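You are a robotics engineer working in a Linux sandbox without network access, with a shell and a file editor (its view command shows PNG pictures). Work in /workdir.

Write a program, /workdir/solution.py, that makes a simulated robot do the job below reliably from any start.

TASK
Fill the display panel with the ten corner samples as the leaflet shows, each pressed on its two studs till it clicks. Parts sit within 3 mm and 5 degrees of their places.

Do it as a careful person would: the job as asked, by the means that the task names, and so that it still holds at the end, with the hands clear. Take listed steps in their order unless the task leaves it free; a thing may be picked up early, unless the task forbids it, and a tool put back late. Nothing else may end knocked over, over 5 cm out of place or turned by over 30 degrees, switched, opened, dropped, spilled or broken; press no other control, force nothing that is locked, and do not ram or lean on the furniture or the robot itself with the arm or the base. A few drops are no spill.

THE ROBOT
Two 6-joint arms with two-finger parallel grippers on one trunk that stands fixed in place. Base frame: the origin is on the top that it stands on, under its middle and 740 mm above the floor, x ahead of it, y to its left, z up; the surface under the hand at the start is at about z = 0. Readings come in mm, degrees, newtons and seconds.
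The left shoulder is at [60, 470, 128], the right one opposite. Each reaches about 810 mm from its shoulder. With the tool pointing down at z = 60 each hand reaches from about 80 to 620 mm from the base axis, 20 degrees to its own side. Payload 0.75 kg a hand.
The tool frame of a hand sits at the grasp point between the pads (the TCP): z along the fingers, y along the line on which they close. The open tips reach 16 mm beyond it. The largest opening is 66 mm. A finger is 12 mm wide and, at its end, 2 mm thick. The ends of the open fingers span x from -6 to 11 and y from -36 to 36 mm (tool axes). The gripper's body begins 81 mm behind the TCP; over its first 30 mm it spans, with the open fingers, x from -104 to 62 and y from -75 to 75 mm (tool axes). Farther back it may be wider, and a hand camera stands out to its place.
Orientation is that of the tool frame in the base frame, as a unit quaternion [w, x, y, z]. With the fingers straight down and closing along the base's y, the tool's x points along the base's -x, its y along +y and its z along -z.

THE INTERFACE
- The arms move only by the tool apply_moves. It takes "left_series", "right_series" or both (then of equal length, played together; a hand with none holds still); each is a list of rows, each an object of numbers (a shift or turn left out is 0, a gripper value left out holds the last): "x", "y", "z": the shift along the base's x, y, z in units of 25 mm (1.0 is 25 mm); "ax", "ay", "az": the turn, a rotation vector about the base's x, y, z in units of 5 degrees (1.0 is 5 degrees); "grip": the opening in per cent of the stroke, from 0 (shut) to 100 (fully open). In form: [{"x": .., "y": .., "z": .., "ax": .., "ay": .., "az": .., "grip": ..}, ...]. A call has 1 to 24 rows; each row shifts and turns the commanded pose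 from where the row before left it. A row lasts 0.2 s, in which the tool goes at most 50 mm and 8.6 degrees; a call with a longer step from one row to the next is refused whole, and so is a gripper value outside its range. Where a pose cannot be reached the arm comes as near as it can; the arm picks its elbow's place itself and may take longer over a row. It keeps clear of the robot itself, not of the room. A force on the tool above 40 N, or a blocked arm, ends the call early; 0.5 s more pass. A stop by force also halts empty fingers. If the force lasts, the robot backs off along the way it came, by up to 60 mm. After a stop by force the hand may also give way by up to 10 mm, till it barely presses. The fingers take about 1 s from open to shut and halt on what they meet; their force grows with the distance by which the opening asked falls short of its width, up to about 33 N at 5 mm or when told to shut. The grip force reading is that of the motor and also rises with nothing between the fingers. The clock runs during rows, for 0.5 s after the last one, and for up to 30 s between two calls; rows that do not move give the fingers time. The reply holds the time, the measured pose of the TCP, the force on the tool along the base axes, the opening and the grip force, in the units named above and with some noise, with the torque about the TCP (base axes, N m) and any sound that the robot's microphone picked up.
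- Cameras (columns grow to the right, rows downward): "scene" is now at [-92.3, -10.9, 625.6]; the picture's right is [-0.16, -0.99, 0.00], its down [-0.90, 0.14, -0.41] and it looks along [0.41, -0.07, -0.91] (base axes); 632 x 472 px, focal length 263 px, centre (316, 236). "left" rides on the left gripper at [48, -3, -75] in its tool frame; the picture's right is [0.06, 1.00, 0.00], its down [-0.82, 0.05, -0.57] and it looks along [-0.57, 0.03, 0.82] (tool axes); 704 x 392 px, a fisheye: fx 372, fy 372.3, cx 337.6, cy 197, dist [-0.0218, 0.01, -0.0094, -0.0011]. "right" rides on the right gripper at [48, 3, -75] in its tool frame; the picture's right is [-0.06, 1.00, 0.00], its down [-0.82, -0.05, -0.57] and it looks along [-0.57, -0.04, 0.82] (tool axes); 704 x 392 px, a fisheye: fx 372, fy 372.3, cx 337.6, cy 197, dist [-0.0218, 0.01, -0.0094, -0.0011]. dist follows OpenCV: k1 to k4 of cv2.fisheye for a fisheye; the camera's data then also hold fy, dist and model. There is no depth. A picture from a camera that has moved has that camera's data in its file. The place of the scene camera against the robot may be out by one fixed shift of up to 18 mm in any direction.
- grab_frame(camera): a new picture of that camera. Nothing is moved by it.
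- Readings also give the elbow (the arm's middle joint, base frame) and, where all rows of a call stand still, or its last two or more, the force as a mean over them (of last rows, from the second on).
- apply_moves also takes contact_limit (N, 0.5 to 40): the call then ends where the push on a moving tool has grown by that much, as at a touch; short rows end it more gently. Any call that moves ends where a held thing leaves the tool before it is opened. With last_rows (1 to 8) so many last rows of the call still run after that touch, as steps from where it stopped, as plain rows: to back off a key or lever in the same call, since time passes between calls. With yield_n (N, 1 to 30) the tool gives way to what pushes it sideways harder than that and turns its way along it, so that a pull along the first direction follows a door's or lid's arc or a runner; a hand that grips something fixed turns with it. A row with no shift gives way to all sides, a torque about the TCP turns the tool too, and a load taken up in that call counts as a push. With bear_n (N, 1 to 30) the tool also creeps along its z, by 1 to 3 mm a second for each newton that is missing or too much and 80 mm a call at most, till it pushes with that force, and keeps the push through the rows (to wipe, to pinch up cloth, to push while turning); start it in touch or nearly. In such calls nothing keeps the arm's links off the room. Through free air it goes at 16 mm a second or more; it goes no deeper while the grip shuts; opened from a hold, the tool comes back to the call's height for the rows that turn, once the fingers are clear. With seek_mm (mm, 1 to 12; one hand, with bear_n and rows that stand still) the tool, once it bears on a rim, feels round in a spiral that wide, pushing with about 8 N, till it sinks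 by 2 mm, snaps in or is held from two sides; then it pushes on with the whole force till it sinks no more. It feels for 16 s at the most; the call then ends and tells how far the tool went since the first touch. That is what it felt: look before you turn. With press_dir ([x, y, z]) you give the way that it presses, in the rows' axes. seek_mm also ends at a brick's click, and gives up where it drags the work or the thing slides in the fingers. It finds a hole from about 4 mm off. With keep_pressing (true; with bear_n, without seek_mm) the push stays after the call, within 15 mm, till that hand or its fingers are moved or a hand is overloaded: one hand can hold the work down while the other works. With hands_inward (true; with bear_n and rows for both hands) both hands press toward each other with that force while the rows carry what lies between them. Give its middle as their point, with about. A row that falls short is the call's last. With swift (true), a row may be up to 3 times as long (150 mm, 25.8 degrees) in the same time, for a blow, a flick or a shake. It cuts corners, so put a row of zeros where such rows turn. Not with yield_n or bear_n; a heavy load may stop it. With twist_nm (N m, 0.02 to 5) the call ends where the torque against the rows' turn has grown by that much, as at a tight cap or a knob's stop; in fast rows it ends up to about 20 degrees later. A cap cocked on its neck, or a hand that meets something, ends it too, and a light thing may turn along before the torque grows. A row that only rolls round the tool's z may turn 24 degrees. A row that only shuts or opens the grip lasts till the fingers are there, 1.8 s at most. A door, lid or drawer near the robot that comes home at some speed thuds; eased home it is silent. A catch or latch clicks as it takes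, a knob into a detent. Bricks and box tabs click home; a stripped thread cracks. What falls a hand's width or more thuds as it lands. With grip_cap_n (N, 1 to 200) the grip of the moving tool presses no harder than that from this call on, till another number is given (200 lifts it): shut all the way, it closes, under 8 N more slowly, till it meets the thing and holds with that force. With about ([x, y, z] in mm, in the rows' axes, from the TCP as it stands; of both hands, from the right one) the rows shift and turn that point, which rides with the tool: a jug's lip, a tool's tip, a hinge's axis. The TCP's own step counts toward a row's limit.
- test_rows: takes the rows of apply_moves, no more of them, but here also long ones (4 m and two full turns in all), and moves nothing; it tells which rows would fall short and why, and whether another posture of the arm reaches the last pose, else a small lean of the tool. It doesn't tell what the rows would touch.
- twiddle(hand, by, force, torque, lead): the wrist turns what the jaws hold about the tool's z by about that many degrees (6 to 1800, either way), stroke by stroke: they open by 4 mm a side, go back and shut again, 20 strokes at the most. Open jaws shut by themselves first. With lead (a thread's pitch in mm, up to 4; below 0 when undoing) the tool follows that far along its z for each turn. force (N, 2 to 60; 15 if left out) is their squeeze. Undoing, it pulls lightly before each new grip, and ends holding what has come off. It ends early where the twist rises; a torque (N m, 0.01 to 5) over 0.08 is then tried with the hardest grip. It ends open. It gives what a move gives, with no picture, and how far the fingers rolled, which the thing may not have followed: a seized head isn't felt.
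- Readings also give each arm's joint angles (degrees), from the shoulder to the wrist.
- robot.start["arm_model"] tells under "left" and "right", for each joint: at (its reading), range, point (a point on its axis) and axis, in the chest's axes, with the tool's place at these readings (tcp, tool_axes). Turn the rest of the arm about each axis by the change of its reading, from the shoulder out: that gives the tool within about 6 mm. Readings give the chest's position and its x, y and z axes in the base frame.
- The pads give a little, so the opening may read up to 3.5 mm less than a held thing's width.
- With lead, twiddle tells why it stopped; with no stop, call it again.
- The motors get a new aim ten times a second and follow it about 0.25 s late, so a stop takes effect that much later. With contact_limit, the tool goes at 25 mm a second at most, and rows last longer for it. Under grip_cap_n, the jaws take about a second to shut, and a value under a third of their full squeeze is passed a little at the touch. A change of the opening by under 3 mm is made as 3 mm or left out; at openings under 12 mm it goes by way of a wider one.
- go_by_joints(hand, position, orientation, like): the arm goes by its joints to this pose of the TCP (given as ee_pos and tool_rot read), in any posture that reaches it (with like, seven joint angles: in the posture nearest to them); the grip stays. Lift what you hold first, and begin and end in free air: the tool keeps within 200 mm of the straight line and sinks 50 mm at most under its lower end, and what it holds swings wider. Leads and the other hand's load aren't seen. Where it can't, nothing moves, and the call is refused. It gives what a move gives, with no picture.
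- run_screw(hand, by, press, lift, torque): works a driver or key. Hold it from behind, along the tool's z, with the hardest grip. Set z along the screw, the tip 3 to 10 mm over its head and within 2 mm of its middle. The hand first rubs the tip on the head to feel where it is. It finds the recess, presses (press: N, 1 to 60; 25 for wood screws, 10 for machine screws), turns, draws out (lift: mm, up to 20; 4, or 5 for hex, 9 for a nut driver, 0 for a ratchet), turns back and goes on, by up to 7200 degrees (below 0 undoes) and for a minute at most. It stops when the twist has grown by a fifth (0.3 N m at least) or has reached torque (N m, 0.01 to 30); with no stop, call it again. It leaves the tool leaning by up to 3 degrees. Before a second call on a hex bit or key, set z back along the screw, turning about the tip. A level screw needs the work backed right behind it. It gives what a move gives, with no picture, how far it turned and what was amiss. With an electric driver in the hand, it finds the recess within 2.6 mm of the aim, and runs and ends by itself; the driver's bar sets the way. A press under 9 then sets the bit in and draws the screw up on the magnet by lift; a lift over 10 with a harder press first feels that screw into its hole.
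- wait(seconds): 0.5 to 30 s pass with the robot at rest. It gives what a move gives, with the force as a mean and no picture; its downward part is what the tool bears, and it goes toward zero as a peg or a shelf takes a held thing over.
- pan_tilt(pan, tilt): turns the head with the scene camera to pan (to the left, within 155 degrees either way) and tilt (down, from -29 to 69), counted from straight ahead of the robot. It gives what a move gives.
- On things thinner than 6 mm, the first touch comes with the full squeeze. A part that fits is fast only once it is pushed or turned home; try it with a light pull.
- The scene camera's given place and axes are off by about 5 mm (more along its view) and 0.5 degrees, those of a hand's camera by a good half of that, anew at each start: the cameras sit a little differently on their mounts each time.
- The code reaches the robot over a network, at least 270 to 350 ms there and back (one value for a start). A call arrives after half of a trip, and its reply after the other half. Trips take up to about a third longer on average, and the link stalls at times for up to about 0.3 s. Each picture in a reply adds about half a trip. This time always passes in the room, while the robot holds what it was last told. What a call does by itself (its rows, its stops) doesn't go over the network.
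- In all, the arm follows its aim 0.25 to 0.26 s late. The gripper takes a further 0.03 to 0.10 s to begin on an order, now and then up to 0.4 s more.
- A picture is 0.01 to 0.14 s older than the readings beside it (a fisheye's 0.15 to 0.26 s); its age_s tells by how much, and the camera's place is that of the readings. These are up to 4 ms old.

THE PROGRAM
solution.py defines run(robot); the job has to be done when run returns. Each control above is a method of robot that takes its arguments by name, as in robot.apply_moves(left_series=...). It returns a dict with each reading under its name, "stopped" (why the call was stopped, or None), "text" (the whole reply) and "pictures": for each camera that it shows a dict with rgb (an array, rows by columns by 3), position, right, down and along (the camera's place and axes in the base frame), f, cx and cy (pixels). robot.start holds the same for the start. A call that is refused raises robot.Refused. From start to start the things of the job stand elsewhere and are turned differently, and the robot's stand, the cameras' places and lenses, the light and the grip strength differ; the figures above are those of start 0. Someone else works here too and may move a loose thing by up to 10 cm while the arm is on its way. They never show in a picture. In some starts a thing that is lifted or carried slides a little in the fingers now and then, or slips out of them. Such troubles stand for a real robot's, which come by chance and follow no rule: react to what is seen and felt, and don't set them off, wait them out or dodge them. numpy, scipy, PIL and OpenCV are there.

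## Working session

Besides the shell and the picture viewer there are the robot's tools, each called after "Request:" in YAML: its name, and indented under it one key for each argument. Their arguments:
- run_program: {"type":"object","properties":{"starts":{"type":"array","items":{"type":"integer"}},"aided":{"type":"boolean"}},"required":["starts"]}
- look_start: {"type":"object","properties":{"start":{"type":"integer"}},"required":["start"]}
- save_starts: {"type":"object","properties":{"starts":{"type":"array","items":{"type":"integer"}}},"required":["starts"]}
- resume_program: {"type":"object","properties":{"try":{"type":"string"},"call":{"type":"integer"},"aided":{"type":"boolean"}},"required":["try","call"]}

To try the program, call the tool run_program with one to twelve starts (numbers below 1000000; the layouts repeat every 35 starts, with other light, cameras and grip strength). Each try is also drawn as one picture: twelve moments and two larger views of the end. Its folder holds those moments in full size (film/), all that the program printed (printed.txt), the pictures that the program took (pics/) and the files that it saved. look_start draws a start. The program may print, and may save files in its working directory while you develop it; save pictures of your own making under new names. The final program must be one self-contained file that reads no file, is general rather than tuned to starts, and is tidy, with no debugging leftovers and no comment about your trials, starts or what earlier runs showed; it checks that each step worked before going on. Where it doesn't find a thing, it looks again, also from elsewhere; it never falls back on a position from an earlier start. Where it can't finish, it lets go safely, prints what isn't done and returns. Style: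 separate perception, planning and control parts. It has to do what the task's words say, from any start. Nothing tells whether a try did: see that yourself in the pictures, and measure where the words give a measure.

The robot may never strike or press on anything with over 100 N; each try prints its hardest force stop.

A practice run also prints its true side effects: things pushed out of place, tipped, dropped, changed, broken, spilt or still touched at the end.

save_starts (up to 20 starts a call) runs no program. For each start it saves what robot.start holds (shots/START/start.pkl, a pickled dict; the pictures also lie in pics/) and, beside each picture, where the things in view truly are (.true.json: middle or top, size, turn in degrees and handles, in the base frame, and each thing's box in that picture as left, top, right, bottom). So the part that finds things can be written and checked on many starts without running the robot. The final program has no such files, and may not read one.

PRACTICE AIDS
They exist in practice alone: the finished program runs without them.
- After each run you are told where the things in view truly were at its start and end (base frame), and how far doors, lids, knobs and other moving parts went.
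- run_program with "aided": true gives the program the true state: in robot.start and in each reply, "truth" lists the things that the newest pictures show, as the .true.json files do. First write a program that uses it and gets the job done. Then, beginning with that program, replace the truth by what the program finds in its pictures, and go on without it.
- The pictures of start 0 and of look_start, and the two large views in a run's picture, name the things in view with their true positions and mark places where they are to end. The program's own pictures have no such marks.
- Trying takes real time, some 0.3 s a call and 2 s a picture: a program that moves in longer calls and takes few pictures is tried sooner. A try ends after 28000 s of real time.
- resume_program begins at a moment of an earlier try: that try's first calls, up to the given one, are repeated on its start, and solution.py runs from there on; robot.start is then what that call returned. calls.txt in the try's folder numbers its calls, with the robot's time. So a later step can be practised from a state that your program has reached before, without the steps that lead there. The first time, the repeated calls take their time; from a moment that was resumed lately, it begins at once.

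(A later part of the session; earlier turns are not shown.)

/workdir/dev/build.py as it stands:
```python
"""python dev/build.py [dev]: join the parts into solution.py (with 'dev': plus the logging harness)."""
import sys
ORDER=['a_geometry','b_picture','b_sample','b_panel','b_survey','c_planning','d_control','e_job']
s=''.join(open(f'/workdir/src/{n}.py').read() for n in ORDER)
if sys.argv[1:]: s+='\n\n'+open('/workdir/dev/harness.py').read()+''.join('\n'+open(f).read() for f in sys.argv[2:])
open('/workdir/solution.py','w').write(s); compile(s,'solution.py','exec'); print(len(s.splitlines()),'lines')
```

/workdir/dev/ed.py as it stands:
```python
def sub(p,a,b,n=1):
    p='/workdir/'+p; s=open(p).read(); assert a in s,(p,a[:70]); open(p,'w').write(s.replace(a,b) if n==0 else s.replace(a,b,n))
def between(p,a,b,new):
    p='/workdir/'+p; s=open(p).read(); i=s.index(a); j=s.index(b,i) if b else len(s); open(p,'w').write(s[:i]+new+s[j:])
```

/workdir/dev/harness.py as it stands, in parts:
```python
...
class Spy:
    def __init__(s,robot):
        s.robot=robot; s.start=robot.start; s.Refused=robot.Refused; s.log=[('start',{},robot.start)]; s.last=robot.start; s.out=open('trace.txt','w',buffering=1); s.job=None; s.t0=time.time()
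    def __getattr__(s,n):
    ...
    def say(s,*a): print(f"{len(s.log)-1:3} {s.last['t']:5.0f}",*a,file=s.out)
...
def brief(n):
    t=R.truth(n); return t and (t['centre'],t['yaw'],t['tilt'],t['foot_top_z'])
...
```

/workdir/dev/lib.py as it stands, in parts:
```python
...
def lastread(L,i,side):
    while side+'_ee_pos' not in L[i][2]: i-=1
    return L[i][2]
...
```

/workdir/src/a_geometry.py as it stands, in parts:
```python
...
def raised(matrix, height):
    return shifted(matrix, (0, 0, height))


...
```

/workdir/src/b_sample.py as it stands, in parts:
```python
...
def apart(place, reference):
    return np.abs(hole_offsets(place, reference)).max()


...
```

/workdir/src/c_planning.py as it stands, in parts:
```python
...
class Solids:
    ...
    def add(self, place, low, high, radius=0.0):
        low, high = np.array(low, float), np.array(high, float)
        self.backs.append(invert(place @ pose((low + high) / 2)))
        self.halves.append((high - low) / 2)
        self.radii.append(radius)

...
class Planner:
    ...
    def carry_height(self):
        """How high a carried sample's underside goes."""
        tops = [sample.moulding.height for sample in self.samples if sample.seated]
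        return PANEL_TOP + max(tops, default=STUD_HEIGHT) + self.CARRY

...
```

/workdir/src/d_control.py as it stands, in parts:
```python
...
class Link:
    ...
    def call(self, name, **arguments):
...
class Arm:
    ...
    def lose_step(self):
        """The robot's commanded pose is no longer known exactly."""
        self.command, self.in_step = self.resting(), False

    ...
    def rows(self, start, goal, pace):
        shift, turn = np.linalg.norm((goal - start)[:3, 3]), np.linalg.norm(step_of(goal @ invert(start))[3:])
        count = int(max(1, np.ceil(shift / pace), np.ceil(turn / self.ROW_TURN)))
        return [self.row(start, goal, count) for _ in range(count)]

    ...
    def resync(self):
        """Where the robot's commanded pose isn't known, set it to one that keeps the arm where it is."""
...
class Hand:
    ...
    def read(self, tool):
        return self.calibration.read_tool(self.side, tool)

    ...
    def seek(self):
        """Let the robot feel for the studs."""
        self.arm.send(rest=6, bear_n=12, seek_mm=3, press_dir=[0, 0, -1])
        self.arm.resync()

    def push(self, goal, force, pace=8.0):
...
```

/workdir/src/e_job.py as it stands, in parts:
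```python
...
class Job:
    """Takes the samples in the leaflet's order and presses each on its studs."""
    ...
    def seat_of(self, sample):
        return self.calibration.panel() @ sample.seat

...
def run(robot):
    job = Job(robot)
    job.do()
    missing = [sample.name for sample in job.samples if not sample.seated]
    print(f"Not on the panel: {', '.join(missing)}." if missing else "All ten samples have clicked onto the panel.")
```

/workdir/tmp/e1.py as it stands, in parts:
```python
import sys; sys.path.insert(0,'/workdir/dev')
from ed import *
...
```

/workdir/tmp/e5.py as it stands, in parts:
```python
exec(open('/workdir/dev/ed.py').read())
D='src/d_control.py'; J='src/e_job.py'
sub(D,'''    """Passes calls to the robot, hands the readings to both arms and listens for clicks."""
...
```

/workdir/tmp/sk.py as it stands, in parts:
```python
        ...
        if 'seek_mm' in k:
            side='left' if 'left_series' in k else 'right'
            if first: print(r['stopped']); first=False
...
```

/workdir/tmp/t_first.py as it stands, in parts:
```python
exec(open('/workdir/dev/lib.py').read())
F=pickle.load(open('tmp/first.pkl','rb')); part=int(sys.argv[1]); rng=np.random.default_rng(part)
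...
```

```bash
cd /workdir; python - <<'E'
import sys; sys.path.insert(0,'/workdir/dev')
from ed import *
sub('src/d_control.py','''press_dir=[0, 0, -1])
        self.arm.resync()
''','''press_dir=[0, 0, -1])
''')
E
cat src/c_planning.py
```

```text
# ======================================================================
# Planning
# ======================================================================

# The leaflet's steps in their order: sample, row from the far end, column (1 left, -1 right).
LEAFLET = [("blue", 0, -1), ("gold", 0, 1), ("silver", 1, -1), ("black", 1, 1), ("brown", 2, -1),
           ("red", 2, 1), ("pink", 3, -1), ("white", 3, 1), ("orange", 4, -1), ("green", 4, 1)]

STROKE = 66.0
TIP = 16.5
DETOUR = 30.0
TIP_GAP = 5.0
PRESS_OPENING = 2 * STUD_OFFSET - 3
DOWN = pose(turn=(0, 180, 0))


@dataclass
class Sample:
    name: str
    row: int
    column: int
    place: np.ndarray = None
    seated: bool = False
    held: bool = False
    stubborn: bool = False
    ruled_out: list = field(default_factory=list)

    @property
    def moulding(self):
        return MOULDINGS[self.name]

    @property
    def taking_opening(self):
        return self.moulding.width + 14

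    @property
    def seat(self):
        """Where the sample belongs, in the panel's frame."""
        return flat_pose(*stud_middle(self.row, self.column), 135) @ pose(-HOLES.mean(0))


class Solids:
    """Boxes with rounded upright edges, to keep clear of."""

    def __init__(self):
        self.backs, self.halves, self.radii = [], [], []

    def add(self, place, low, high, radius=0.0):
        low, high = np.array(low, float), np.array(high, float)
        self.backs.append(invert(place @ pose((low + high) / 2)))
        self.halves.append((high - low) / 2)
        self.radii.append(radius)

    def add_sample(self, moulding, place):
        self.add(place, (0, 0, 0), (LEG, moulding.width, moulding.height))
        self.add(place, (0, 0, 0), (moulding.width, LEG, moulding.height))

    def heights(self, points):
        """The top of the highest solid over each point."""
        backs, halves = np.array(self.backs), np.array(self.halves)
        local = points @ backs[:, :3, :3].transpose(0, 2, 1) + backs[:, None, :3, 3]
        inside = (np.abs(local[..., :2]) <= halves[:, None, :2]).all(2)
        return np.where(inside, points[:, 2] + halves[:, 2:] - local[..., 2], 0).max(0)

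    def distances(self, points):
        """From each point to the nearest solid; below zero inside one."""
        backs = np.array(self.backs)
        out = np.abs(points @ backs[:, :3, :3].transpose(0, 2, 1) + backs[:, None, :3, 3]) - np.array(self.halves)[:, None]
        level = np.linalg.norm(np.maximum(out[..., :2], 0), axis=2) + np.minimum(out[..., :2].max(2), 0)
        level -= np.array(self.radii)[:, None]
        up = out[..., 2]
        return (np.hypot(np.maximum(level, 0), np.maximum(up, 0)) + np.minimum(np.maximum(level, up), 0)).min(0)


def hand_spheres(opening):
    """The hand as spheres (x, y, z, radius) in the tool's frame; the radii include a safe gap."""
    spheres = []
    for side, behind in product((1, -1), (0, 5, 10, 16, 24, 34, 46, 60, 76)):
        thickness = 2 + 0.4 * behind
        for x, y in product((-6, 0, 6 + min(behind / 6, 5)), (0, thickness)):
            spheres.append((x, side * (opening / 2 + y), TIP - behind, 1.5 + behind / 12))
    spheres += [(x, y, z, 12) for x, y, z in grid((-25, 25), span(75, 25), (-85, -120))]
    spheres += [(x, y, z, 12) for x, y, z in grid((-100, -75, 58), (-20, 20), (-85, -120))]
    return np.array(spheres)


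def laden_spheres(moulding, hold):
    """The hand and the sample in it."""
    leg = grid(np.linspace(0, LEG, 7), (0, moulding.width), (0, moulding.height))
    points = transform(invert(hold), np.r_[leg, leg[:, [1, 0, 2]]])
    return np.r_[hand_spheres(moulding.width), np.c_[points, np.full(len(points), 3)]]


def gap_between(first, second):
    """The least level distance between the middles of two samples' legs, given their places."""
    leg = grid(np.arange(10, LEG, 8), [10], [9])
    first, second = (transform(place, np.r_[leg, leg[:, [1, 0, 2]]])[:, :2] for place in (first, second))
    return np.linalg.norm(first[:, None] - second, axis=2).min()


@dataclass
class Grasp:
    """Which arm holds a sample, and the tool's pose in the sample's frame."""
    side: str
    hold: np.ndarray
    cost: float


def holds(moulding):
    """Ways to pinch a leg across its width: the tool's pose in the sample's frame, and a cost.

    A flipped hand has its camera over the leg's end, where it sees less of the other leg.
    """
    ways = [(0, lean) for lean in (0, 10, 20, 28)] + [(14, 0), (14, 15), (0, -12)]
    for leg, flipped, (out, lean) in product((0, 1), (False, True), ways):
        along = out + (42 if flipped else moulding.width + 15)
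        tips = np.array([along, moulding.width / 2, TIP_GAP + 6 * np.sin(np.radians(abs(lean)))])
        upright = flat_pose(*(tips[[1, 0, 2]] if leg else tips), 90 * leg)
        hold = upright @ pose(turn=(0, lean, 0)) @ pose(turn=(0, 0, 180 * flipped)) @ DOWN @ pose((0, 0, -TIP))
        yield hold, 2.0 * flipped + (lean / 14) ** 2 + out / 3 + 2.0 * (lean < 0)


class Planner:
    """Chooses grasps and routes, in true poses, that the arms reach and that touch nothing."""

    CARRY = 14.0

    def __init__(self, calibration, samples):
        self.calibration, self.samples = calibration, samples
        self.board = None

    def room(self):
        """The zones round the board where things stand, and the robot's own feet."""
        solids, board = Solids(), self.board
        (x, y), far = BOARD_HALF, 900
        solids.add(board, (-far, -far, -50), (far, -y - 158, far))
        solids.add(board, (-55, y + 15, -50), (far, far, 81))
        solids.add(board, (-30, y + 40, -50), (far, far, 105))
        solids.add(board @ pose((x + 17, 0, 0), (0, 25, 0)), (0, -255, -50), (100, 305, 300))
        solids.add(np.eye(4), (0, 0, 0), (0, 0, far), 45)
        for linkage in self.calibration.linkages.values():
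            foot = pose((*linkage.shoulder[:2], 0))
            solids.add(foot, (-60, -60, 0), (52, 60, 20), 55)
            solids.add(foot, (0, 0, 0), (0, 0, 140), 72)
        return solids

    def solids(self, without=None, with_room=True):
        """The table, the board, the panel and the samples."""
        solids, panel = self.room() if with_room else Solids(), self.calibration.panel()
        solids.add(np.eye(4), (-900, -900, -50), (900, 900, 0))
        solids.add(self.board, (*-BOARD_HALF, -50), (*BOARD_HALF, 0))
        solids.add(panel, (*-PANEL_HALF, -50), (*PANEL_HALF, 0))
        for sample in self.samples:
            if sample is not without and not sample.held and (sample.seated or sample.place is not None):
                solids.add_sample(sample.moulding, panel @ sample.seat if sample.seated else sample.place)
        return solids

    def rests(self, sample, place):
        """The ways in which a sample may rest on what is under it, at about this place."""
        moulding, ground, found = sample.moulding, self.solids(sample, with_room=False), []
        level = flat_pose(*transform(place, moulding.middle)[:2], 0, yaw_of(place))
        sole = moulding.sole() - moulding.middle * (1, 1, 0)
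        for shift in ((0, 0, 0), (8, 0, 0), (-8, 0, 0), (0, 8, 0), (0, -8, 0)):
            heights = ground.heights(transform(level, sole + shift))
            plane = linprog((0, 0, 1), -np.c_[sole[:, :2], np.ones(len(sole))], -heights, bounds=(None, None)).x
            if all(np.abs((plane - other) * (20, 20, 1)).max() > 1.5 for other in found):
                found.append(plane)
        return [level @ pose((0, 0, z), np.degrees(np.arctan([along_y, -along_x, 0]))) @ pose(-moulding.middle * (1, 1, 0))
                for along_x, along_y, z in found]

    def assign(self, sightings):
        """Give each loose sample the surest sighting that no other sample has taken."""
        loose = {sample.name: sample for sample in self.samples if not sample.seated}
        taken = [self.calibration.panel() @ sample.seat for sample in self.samples if sample.seated]
        for sample in loose.values():
            sample.place = None
        for _, name, place in sightings:
            sample = loose[name]
            doubted = any(np.abs(step_of(invert(other) @ place)).max() < 14 for other in sample.ruled_out)
            if sample.place is None and not doubted and all(gap_between(place, other) > 15 for other in taken):
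                sample.place = self.rests(sample, place)[0]
                taken.append(place)

    def clearance(self, solids, side, tool, spheres):
        """The least gap that the arm and these spheres, which ride with the tool, leave.

        It is counted in mm at the fingertips, and in coarser units farther back, where the safe gap is wider.
        """
        linkage = self.calibration.linkages[side]
        joints = linkage.joints(tool)
        _, points, _ = linkage.chain(joints)
        corner = transform(pose(linkage.shoulder, (0, 0, joints[0])) @ pose(turn=(0, joints[1], 0)), (0, 0, 300))
        centres = np.vstack([transform(tool, spheres[:, :3]), corner, points[2], points[4]])
        radii = np.r_[spheres[:, 3], 58, 58, 58]
        return ((solids.distances(centres) - radii) / np.clip(radii / 3, 1, 4)).min()

    def margin(self, side, *tools):
        linkage = self.calibration.linkages[side]
        return min(linkage.margin(self.calibration.read_joints(side, tool)) for tool in tools)

    def carry_height(self):
        """How high a carried sample's underside goes."""
        tops = [sample.moulding.height for sample in self.samples if sample.seated]
        return PANEL_TOP + max(tops, default=STUD_HEIGHT) + self.CARRY

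    @staticmethod
    def viewpoint(tool):
        """Where the hand's camera sees the sample that the tool is to take."""
        return raised(tool @ pose((15, 0, 0)), 50)

    def viewing_opening(self, sample, side, tool):
        """The fingers open wide to clear the camera's view, unless it is tight there."""
        roomy = self.clearance(self.solids(), side, self.viewpoint(tool), hand_spheres(STROKE)) > 3
        return STROKE if roomy else sample.taking_opening

    def stand_cost(self, solids, side, tool, opening, *also):
        """How tight it is to stand at a pose and above it; infinite where it can't be done."""
        margin = self.margin(side, tool, *also)
        if margin < 3:
            return np.inf
        gap = min(self.clearance(solids, side, where, hand_spheres(opening)) for where in (tool, *also))
        return np.inf if gap < -1.5 else 3 * max(0, 1 - margin / 14) ** 2 + 2 * max(0, 1 - gap / 2)

    def taking_cost(self, solids, sample, side, tool):
        return self.stand_cost(solids, side, tool, sample.taking_opening, raised(tool, 25), self.viewpoint(tool))

    def leaving_cost(self, solids, sample, side, tool):
        return self.stand_cost(solids, side, tool, sample.moulding.width + 5, raised(tool, 36))

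    def grasps(self, sample, place):
        """The grasps that take a sample at a place, best first. One that can't seat it counts as a detour."""
        solids, seat, found = self.solids(sample), self.calibration.panel() @ sample.seat, []
        for side, (hold, cost) in product(self.calibration.linkages, holds(sample.moulding)):
            cost += self.taking_cost(solids, sample, side, place @ hold)
            if np.isfinite(cost):
                found.append(Grasp(side, hold, cost + min(self.leaving_cost(solids, sample, side, seat @ hold), DETOUR)))
        return sorted(found, key=lambda grasp: grasp.cost)

    def can_seat(self, sample, side, hold):
        seat = raised(self.calibration.panel() @ sample.seat, 3)
        return np.isfinite(self.leaving_cost(self.solids(sample), sample, side, seat @ hold))

    def pressing_pose(self, sample, rolls):
        """The arm and pose with which a fingertip rests on the sample over each stud. Rolls: each arm's last joint."""
        middle = self.calibration.panel() @ pose(stud_middle(sample.row, sample.column) + (2, 0, sample.moulding.height))
        solids, found = self.solids(sample), []
        for side, yaw in product(rolls, (0, 180)):
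            tool = middle @ flat_pose(0, 0, 0, yaw) @ DOWN @ pose((-3, 0, -TIP))
            roll = abs(self.calibration.read_joints(side, tool)[5] - rolls[side])
            reach = np.linalg.norm(tool[:3, 3] - self.calibration.linkages[side].shoulder)
            found.append((self.stand_cost(solids, side, raised(tool, 8), PRESS_OPENING) + roll / 180 + reach / 40, side, tool))
        return min(found, key=lambda option: option[0])[1:]

    def spare_place(self, sample, side, hold):
        """A free place on the board where a held sample can be put down and then be taken to its seat.

        Failing that, the place from which it was taken.
        """
        solids, moulding, places = self.solids(sample), sample.moulding, []
        for x, y, yaw in grid(span(105, 35), np.r_[220:400:35, -220:-400:-35], span(165, 15)):
            place = self.board @ flat_pose(x, y, 0, 135 + yaw) @ pose(-moulding.middle * (1, 1, 0))
            places.append((abs(yaw) / 3 + abs(y) / 10 + abs(x) / 10 + 30 * (y * sample.column < 0), place))
        for _, place in sorted(places, key=lambda pair: pair[0]):
            rim = transform(place, moulding.sole()[::7])
            if solids.heights(rim).min() < BOARD_TOP - 1 or solids.distances(rim + (0, 0, 16)).min() < 15.5:
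                continue
            if self.leaving_cost(solids, sample, side, raised(place, 3) @ hold) < 3:
                if any(grasp.cost < 6 for grasp in self.grasps(sample, place)):
                    return place
        return self.rests(sample, sample.place)[0]

    def route(self, side, start, goal, spheres, least_height):
        """Poses that lead from start to goal: up, across, if need be by way of the open board, and down."""
        linkage, solids = self.calibration.linkages[side], self.solids()
        hub = transform(self.board, (-20, 220 * np.sign(linkage.shoulder[1]), 0))
        best, widest = None, -np.inf
        for extra, share in product((0, 30, 70), (None, 0.5, 0.0, 1.0)):
            ends = [raised(end, max(0, least_height + extra - end[2, 3])) for end in (start, goal)]
            stops = list(ends)
            if share is not None:
                first, last = (self.calibration.read_joints(side, end) for end in ends)
                stops.insert(1, self.over_hub(side, first + share * (last - first), (*hub[:2], least_height + extra)))
            gap = min(self.leg_clearance(solids, side, a, b, spheres) for a, b in zip(stops, stops[1:]))
            if gap > widest + 0.5 or best is None:
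                best, widest = stops, gap
            if gap > 2:
                break
        return best + [goal]

    def over_hub(self, side, joints, position):
        """An upright tool at a position, with its roll joint as in this posture."""
        linkage = self.calibration.linkages[side]
        upright = linkage.joints(frame(DOWN[:3, :3], position))
        return self.calibration.true_tool(side, linkage.tool(np.r_[upright[:5], joints[5]]))

    def leg_clearance(self, solids, side, start, goal, spheres):
        linkage = self.calibration.linkages[side]
        first, last = (self.calibration.read_joints(side, end) for end in (start, goal))
        gap = np.inf
        for read in linkage.between(first, last, 12, 30):
            if linkage.margin(linkage.joints(read)) < -4:
                return -99
            gap = min(gap, self.clearance(solids, side, self.calibration.true_tool(side, read), spheres))
        return gap
```

```bash
cd /workdir; cat src/b_sample.py; cat src/a_geometry.py
```

```text
# ======================================================================
# Perception: the corner samples
# ======================================================================

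LEG = 76.0
HOLES = np.array([(41.1, 9.1, 0), (9.1, 41.1, 0)])
REBATE = (3.0, 5.0)


def hole_offsets(place, reference):
    """Where a sample's holes lie from where they would at a reference place, in that place's frame."""
    return transform(invert(reference) @ place, HOLES) - HOLES


def apart(place, reference):
    return np.abs(hole_offsets(place, reference)).max()


class Moulding:
    """A mitred corner sample. Its frame lies at the foot of the outer corner, x and y along the legs.

    The crown is the top of its cross-section, from the outer side to the inner, as (inward, up).
    The colour is (brightness, red over green, green over blue), as logarithms against the panel's face.
    """

    # A crease that shows within this angle (in radians) of an outline merges with it.
    RESOLVED = 0.016

    def __init__(self, crown, colour, gloss=0.3):
        self.crown, self.colour = np.array(crown, float), np.array(colour)
        self.spread = np.r_[gloss, 0.05 + 0.16 * np.abs(self.colour[1:])]
        self.width, self.height = self.crown.max(0)
        foot = self.width - REBATE[0]
        self.profile = np.vstack([(0, 0), self.crown, (self.width, REBATE[1]), (foot, REBATE[1]), (foot, 0)])
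        self.sides = np.roll(self.profile, -1, 0) - self.profile
        self.normals = unit(self.sides)[:, ::-1] * (-1, 1)
        self.creased = (self.normals * np.roll(self.normals, 1, 0)).sum(1) < np.cos(np.radians(33))
        self.middle = np.array([LEG / 4 + self.width / 3, LEG / 4 + self.width / 3, self.height / 2])
        self.pieces = self.cut_up(margin=1.2)

    def cut_up(self, margin):
        """The corners of short convex pieces that together enclose the sample, with a margin."""
        section = self.profile + margin * np.sign(self.profile - self.profile.max(0) / 2)
        cuts = np.linspace(-margin, LEG + margin, 5)
        leg = np.array([[(x, *corner) for x in ends for corner in section] for ends in zip(cuts, cuts[1:])])
        leg[..., 0] = np.maximum(leg[..., 0], leg[..., 1])
        return np.r_[leg, leg[..., [1, 0, 2]]]

    def turned(self, place, yaw):
        return place @ flat_pose(*self.middle, yaw) @ pose(-self.middle)

    def face_points(self):
        """Points along the top of both legs."""
        leg = grid(np.arange(14, LEG - 5, 4), self.width * np.array([0.3, 0.5, 0.7]), [self.height - 4])
        return np.r_[leg, leg[:, [1, 0, 2]]]

    def sole(self):
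        """Points round the underside."""
        leg = grid(np.linspace(0, LEG, 20), (0, self.width - REBATE[0]), [0])
        return np.r_[leg, leg[:, [1, 0, 2]]]

    def unlikeness(self, colours):
        """How far colours are from this sample's, in units of what light and gloss do to it."""
        return np.linalg.norm((colours - self.colour) / self.spread, axis=-1)

    def has_colour(self, colour):
        nearest = min(other.unlikeness(colour) for other in MOULDINGS.values())
        return self.unlikeness(colour) < min(nearest + 1.3, 5.5)

    def top(self, x, y):
        inward = np.minimum(x, y)
        inside = (inward >= 0) & (inward <= self.width) & (np.maximum(x, y) <= LEG)
        return np.where(inside, np.interp(inward, *self.crown.T), -99)

    def hides(self, points, eye):
        """Whether the sample lies between these points and the eye, all in its own frame."""
        path = points[:, None] + unit(eye - points)[:, None] * np.r_[1:8, 8:50:2][:, None]
        x, y, z = path.transpose(2, 0, 1)
        above_foot = z > np.where(np.minimum(x, y) > self.width - REBATE[0], REBATE[1], 0)
        return (above_foot & (z < self.top(x, y) - 0.12)).any(1)

    def leg_edges(self, eye, spacing):
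        """The edges of the leg along x that face the eye: points, tangents, and whether they outline it."""
        facing = ((eye[1:] - self.profile) * self.normals).sum(1) > 0
        outlines = facing != np.roll(facing, 1)
        sights = unit(self.profile - eye[1:])
        distinct = np.linalg.norm(sights[:, None] - sights[outlines], axis=2).min(1, initial=1) > self.RESOLVED
        edges = []
        for (inward, up), outline, shown in zip(self.profile, outlines, outlines | facing & self.creased & distinct):
            if shown:
                edges += [(x, inward, up, spacing / 3, 0, 0, outline) for x in np.arange(inward + 2, LEG - 1, spacing)]
        end_shown = eye[0] > LEG
        for corner, side, shown in zip(self.profile, self.sides, facing):
            count = int(np.linalg.norm(side) / spacing * 1.6 + 0.6)
            for share in (np.arange(count) + 0.5) / max(count, 1):
                (inward, up), (across, rise) = corner + share * side, side / count / 3
                if shown or end_shown:
                    edges.append((LEG, inward, up, 0, across, rise, shown != end_shown))
                if shown and inward == 0 and eye[0] > 0:
                    edges.append((0, 0, up, 0, 0, rise, True))
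        return np.array(edges).reshape(-1, 7)

    def edges(self, eye, spacing):
        """The edges that show from an eye: points, tangents and weights."""
        edges = np.vstack([self.leg_edges(eye, spacing), self.leg_edges(eye[[1, 0, 2]], spacing)[:, [1, 0, 2, 4, 3, 5, 6]]])
        edges = edges[~self.hides(edges[:, :3], eye)]
        return edges[:, :3], edges[:, 3:6], 0.5 + 0.5 * edges[:, 6]


def flat_crown(width, height):
    return [(0, height - 1), (1, height), (width - 1, height), (width, height - 1)]


def round_crown(width, height):
    shares = np.array([0, 0.075, 0.15, 0.25, 0.37, 0.5, 0.63, 0.75, 0.85, 0.925, 1])
    return np.c_[width * shares, height * (0.69 + 0.31 * np.sin(np.pi * shares).clip(0) ** 0.56)]


def stepped_crown(width, height):
    return np.array([(0, 1), (0.335, 1), (0.335, 0.88), (0.66, 0.88), (0.66, 0.755), (1, 0.755)]) * (width, height)


def scooped_crown(width, height):
    return np.array([(0, 0.91), (0.08, 1), (0.25, 0.98), (0.295, 0.92), (0.365, 0.835), (0.53, 0.75), (0.7, 0.725),
                     (0.815, 0.74), (0.9, 0.78), (1, 0.72)]) * (width, height)


MOULDINGS = {
    "blue": Moulding(stepped_crown(21, 18.6), (-0.71, -0.48, -0.66)),
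    "gold": Moulding(scooped_crown(23, 20), (-0.61, 0.23, 0.77)),
    "silver": Moulding(round_crown(19, 17.2), (-0.25, -0.10, -0.11), gloss=0.5),
    "black": Moulding(flat_crown(18, 18), (-1.25, -0.04, -0.13), gloss=0.4),
    "brown": Moulding(scooped_crown(23, 20), (-0.67, 0.2, 0.02)),
    "red": Moulding(round_crown(20, 18), (-0.64, 0.96, -0.01)),
    "pink": Moulding(flat_crown(18, 17), (0.23, 0.26, -0.23)),
    "white": Moulding(stepped_crown(22, 18), (0.31, -0.05, -0.08)),
    "orange": Moulding(round_crown(21, 18), (-0.35, 0.48, 0.71)),
    "green": Moulding(scooped_crown(20, 18), (-0.65, -0.6, 0.31)),
}


class SampleView:
    """Finds a sample, lying or held, in one picture of a hand's camera."""

    REACHES = (6, 4, 2.5, 2)

    def __init__(self, picture, moulding):
        self.picture, self.moulding = picture, moulding
        self.edges = EdgeView(picture, spacing=2.5, shrink=2, blur=2.6)
        self.fit = None

    def keep_best(self, starts, covariance):
        fits = [self.edges.fit(self.moulding, start, covariance(start), self.REACHES) for start in starts]
        self.fit = max(fits + [self.fit] * bool(self.fit), key=lambda fit: fit.support * min(fit.count, 70))

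    def found(self, least):
        return self.fit.support > least and self.fit.count > 45

    def lying(self, camera, guess, reach, turn, rests):
        """The sample's place near a guess, or None; the farther from the guess, the better it has to fit.

        rests(place) gives the ways in which it may rest at a place.
        """
        back, moulding, place = invert(camera), self.moulding, guess

        def covariance(placed):
            sway = (1.2, 0.7, 0.7) if tilt_of(camera @ placed) < 0.5 else (2.5, 3, 3)
            return spread_about(pose(moulding.middle), (3, 3, *sway, 3))

        def as_high(rest):
            return raised(rest, np.clip(transform(place - rest, moulding.middle)[2], -4, 4))

        for near, angle, count in ((reach, turn, 5), (4, 3, 3)):
            poses = [back @ moulding.turned(as_high(rest), yaw) for rest in rests(place) for yaw in span(angle, 3)]
            shifts = grid(span(near, 2), span(near, 2), [0]) @ back[:3, :3].T
            self.keep_best([placed for _, placed in self.edges.search(moulding, poses, shifts, count)], covariance)
            place = camera @ self.fit.placed
        return place if self.found(np.interp(apart(place, guess), (10, 25), (0.5, 0.72))) else None

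    def held(self, mount, hold):
        """A held sample's pose in the camera's frame, or None. Hold is the tool's last pose in its frame."""
        tool, pads = invert(mount), pose((0, 0, 10))
        covariance = spread_about(hold @ pads, (4, 1.5, 4, 1.5, 4, 1.0))
        for reach, turn, least in ((3, 3, 0.85), (12, 15, 0.8), (21, 39, 0.62)):
            poses = [tool @ pads @ pose(turn=(0, pitch, 0)) @ invert(hold @ pads) for pitch in span(turn, 1.5)]
            shifts = grid(span(reach, 1 + reach / 20), span(1.5, 1.5), span(reach * 0.8, 1.5)) @ tool[:3, :3].T
            starts = self.edges.search(self.moulding, poses, shifts, 3 if reach < 5 else 7)
            self.keep_best([placed for _, placed in starts], lambda _: covariance)
            if self.found(least):
                return self.fit.placed
        return None

    def has_own_colour(self, white):
        """Whether each leg that shows has the sample's colour."""
        legs = np.split(transform(self.fit.placed, self.moulding.face_points()), 2)
        legs = [points[self.picture.shows(points)] for points in legs]
        colours = [np.median(self.picture.colours(points), 0) - white for points in legs if len(points) > 5]
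        return bool(colours) and all(self.moulding.has_colour(colour) for colour in colours)
"""Fill the display panel with the ten corner samples, as the leaflet shows.

Lengths are in mm, angles in degrees, forces in N. A pose is a 4 x 4 matrix.
"Read" poses come from the motors; "true" poses are the calibrated ones.
"""
from contextlib import suppress
from copy import copy
from dataclasses import dataclass, field
from functools import partial
from itertools import product

import cv2
import numpy as np
from scipy import ndimage
from scipy.optimize import linprog
from scipy.spatial.transform import Rotation


# ======================================================================
# Geometry
# ======================================================================

def pose(position=(0, 0, 0), turn=(0, 0, 0)):
    """The pose with this position and this rotation vector."""
    matrix = np.eye(4)
    matrix[:3, :3] = cv2.Rodrigues(np.radians(np.asarray(turn, float)))[0]
    matrix[:3, 3] = position
    return matrix


def frame(axes, position):
    matrix = np.eye(4)
    matrix[:3, :3] = axes
    matrix[:3, 3] = position
    return matrix


def flat_pose(x, y, z, yaw):
    return pose((x, y, z), (0, 0, yaw))


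def invert(matrix):
    return frame(matrix[:3, :3].T, -matrix[:3, :3].T @ matrix[:3, 3])


def transform(matrix, points):
    return np.asarray(points) @ matrix[:3, :3].T + matrix[:3, 3]


def step_pose(step):
    """The pose of a step: three shifts and a rotation vector."""
    return pose(step[:3], step[3:])


def step_of(matrix):
    return np.r_[matrix[:3, 3], np.degrees(Rotation.from_matrix(matrix[:3, :3]).as_rotvec())]


def shifted(matrix, shift):
    return pose(shift) @ matrix


def raised(matrix, height):
    return shifted(matrix, (0, 0, height))


def yaw_of(matrix):
    return np.degrees(np.arctan2(matrix[1, 0], matrix[0, 0]))


def tilt_of(matrix):
    return np.degrees(np.arccos(np.clip(matrix[2, 2], -1, 1)))


def unit(vectors):
    return vectors / (np.linalg.norm(vectors, axis=-1, keepdims=True) + 1e-12)


def grid(*axes):
    """Every combination of the values on these axes, one a row."""
    return np.stack(np.meshgrid(*axes, indexing="ij"), -1).reshape(-1, len(axes)).astype(float)


def span(reach, step):
    """Evenly spaced values from -reach to reach, zero among them."""
    count = int(round(reach / step))
    return np.arange(-count, count + 1) * float(step)


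def jacobian(function, point, delta=1e-3):
    base = function(point)
    return np.stack([(function(point + delta * e) - base) / delta for e in np.eye(len(point))], 1)


def spread_about(pivot, spread):
    """The covariance of a thing's steps, when it shifts and turns by this much in a pivot's frame."""
    slopes = jacobian(lambda step: step_of(pivot @ step_pose(step) @ invert(pivot)), np.zeros(6))
    return slopes @ np.diag(spread) ** 2 @ slopes.T


class Linkage:
    """An arm's joints: waist, shoulder, elbow, forearm roll, wrist and tool roll."""

    USED = [0, 1, 3, 4, 5, 6]

    def __init__(self, model, chest):
        points = np.array(model["point"])
        upper = points[3] - points[1]
        self.shoulder = points[1] + chest
        self.upper = np.linalg.norm(upper)
        self.crank = np.degrees(np.arccos(upper[2] / self.upper)) - model["at"][1]
        self.fore = np.linalg.norm(points[5] - points[3])
        self.hand = np.linalg.norm(model["tcp"] - points[5])
        self.limits = np.array(model["range"])[self.USED]
        mirror = np.sign(model["axis"][0][2])
        self.signs = np.array([mirror, 1, 1, mirror, 1, mirror])

    def chain(self, joints):
        """The tool's pose, a point on each joint's axis, and those axes."""
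        waist = pose(self.shoulder, (0, 0, joints[0]))
        elbow = transform(waist @ pose(turn=(0, joints[1] + self.crank, 0)), (0, 0, self.upper))
        fore = frame(waist[:3, :3], elbow) @ pose(turn=(0, joints[1] + joints[2], 0))
        wrist = fore @ pose((0, 0, self.fore), (0, 0, joints[3])) @ pose(turn=(0, joints[4], 0))
        tool = wrist @ pose((0, 0, self.hand), (0, 0, joints[5]))
        points = np.array([self.shoulder, self.shoulder, elbow, elbow, wrist[:3, 3], wrist[:3, 3]])
        axes = np.array([waist[:3, 2], waist[:3, 1], waist[:3, 1], fore[:3, 2], wrist[:3, 1], tool[:3, 2]])
        return tool, points, axes

    def tool(self, joints):
        return self.chain(joints)[0]

    def joints(self, tool):
        """The joint angles of a tool pose; beyond reach the arm comes out stretched."""
        x, y, z = tool[:3, 3] - self.hand * tool[:3, 2] - self.shoulder
        cosine = (x * x + y * y + z * z - self.upper ** 2 - self.fore ** 2) / (2 * self.upper * self.fore)
        bend = np.arccos(np.clip(cosine, -1, 1))
        rise = np.arctan2(np.hypot(x, y), z)
        rise -= np.arctan2(self.fore * np.sin(bend), self.upper + self.fore * np.cos(bend))
        waist, rise, bend = np.degrees([np.arctan2(y, x), rise, bend])
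        rest = invert(pose(turn=(0, 0, waist)) @ pose(turn=(0, rise + bend, 0))) @ tool
        wrist = np.degrees([np.arctan2(rest[1, 2], rest[0, 2]), np.arccos(np.clip(rest[2, 2], -1, 1)),
                            np.arctan2(rest[2, 1], -rest[2, 0])])
        return np.r_[waist, rise - self.crank, bend + self.crank, wrist]

    def between(self, first, last, turn, shift):
        """Poses in steps of at most this turn and shift, on a straight line from one posture to another."""
        start, end = self.tool(first)[:3, 3], self.tool(last)[:3, 3]
        count = int(max(np.abs(last - first).max() // turn, np.linalg.norm(end - start) // shift)) + 1
        return [frame(self.tool(first + share * (last - first))[:3, :3], start + share * (end - start))
                for share in np.arange(1, count + 1) / count]

    def margin(self, joints):
        """The angle left to the nearest joint stop, or to a nearly stretched elbow."""
        stops = min((joints - self.limits[:, 0]).min(), (self.limits[:, 1] - joints).min())
        return min(stops, joints[2] - self.crank - 24)

    def torques(self, joints, force, at=None):
        """The joint torques (N m) with which the arm exerts a force, at the TCP unless told."""
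        tool, points, axes = self.chain(joints)
        levers = (tool[:3, 3] if at is None else at) - points
        return (np.cross(levers, force) * axes).sum(1) / 1000

    def loads(self, joints):
        """How the arm's own weight loads each joint, on a scale of about one."""
        tool, points, _ = self.chain(joints)
        arm = self.torques(joints, (0, 0, -2), points[4])
        hand = self.torques(joints, (0, 0, -5), tool[:3, 3])
        return np.r_[arm[:3], hand[3:]]
```

```bash
cd /workdir; cat > tmp/sl.py <<'E'
exec(open('/workdir/dev/lib.py').read())
import subprocess
for f in subprocess.run('grep -l "left the tool" runs/*/trace.txt',shell=True,capture_output=True,text=True).stdout.split():
    L=pickle.load(open(f.replace('trace.txt','log.pkl'),'rb'))
    for i,(n,k,r) in enumerate(L):
        if 'left the tool' in (r.get('stopped') or ''):
            side='left' if 'left_series' in k else 'right'
            print(f[5:16],i,side,len(k[side+'_series']),r['stopped'][:20],r['t'],lastread(L,i-1,side)['t'],lastread(L,i-1,side)[side+'_ee_pos'],r[side+'_ee_pos'],r[side+'_width'],r.get('heard'))
E
timeout 500 python tmp/sl.py; grep -h "slid" runs/02[3-6]*/trace.txt | wc -l
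```

```text
024_start14 294 right 13 stopped in row 6 (ri 540.2 537.2 [247.8, -260.4, 64.2] [246.0, -124.6, 86.7] 0.0 None
024_start21 37 right 2 stopped in row 1 (ri 77.9 76.7 [450.4, -94.3, 58.1] [449.9, -93.5, 60.0] 0.0 None
026_start25 266 left 16 stopped in row 5 (le 507.5 504.6 [208.1, 367.2, 57.3] [236.6, 236.8, 78.0] 0.0 None
026_start25 278 left 3 stopped in row 3 (le 531.9 529.7 [220.8, 315.3, 29.6] [220.5, 316.0, 60.0] 0.0 None
78
```

```bash
cd /workdir; cat > dev/drop.py <<'E'
# practice only: lets samples go in mid-carry, to exercise the recovery
_carry=Job.carry
_dropped=set()
def carry_drop(j,hand,place):
    s=hand.sample; rng=np.random.default_rng([int(abs(R.start['left_ee_pos'][0]*1000+R.start['right_ee_pos'][2]*10)),len(s.name),s.row])
    if s.name in _dropped or rng.random()>DROP_SHARE or apart(place,j.seat_of(s))>5: return _carry(j,hand,place)
    _dropped.add(s.name)
    over=raised(place,j.planner.carry_height()-place[2,3])@hand.hold; arm=hand.arm
    keep=arm.send; left=rng.uniform(*DROP_LEFT)
    def send(commands=(),opening=None,rest=0,pace=45,**o):
        arm.send=keep; rows=[]; P=[]
        for g in commands:
            new=arm.rows(arm.command,g,pace); P+=[arm.command[:3,3]+(g-arm.command)[:3,3]*(k+1)/len(new) for k in range(len(new))]; rows+=new; arm.command=g
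        d=np.linalg.norm((np.array(P)-P[-1])[:,:2],axis=1); k=int(np.argmax(d<=left+45))
        rows[k]['grip']=55.; rows=rows[:k+2]
        for f in range(0,len(rows),24): j.link.call('apply_moves',**{hand.side+'_series':rows[f:f+24]})
        j.link.call('apply_moves',**{hand.side+'_series':[{'grip':0}]}); arm.lose_step()
        R.say('  DROPPED',s.name,round(left),brief(s.name),'w',arm.width); arm.stopped='let go'; return False
    arm.send=send
    _carry(j,hand,place)
Job.carry=carry_drop
DROP_SHARE,DROP_LEFT=0.55,(10,130)
E
python dev/build.py dev dev/drop.py
```

```text
1997 lines
```

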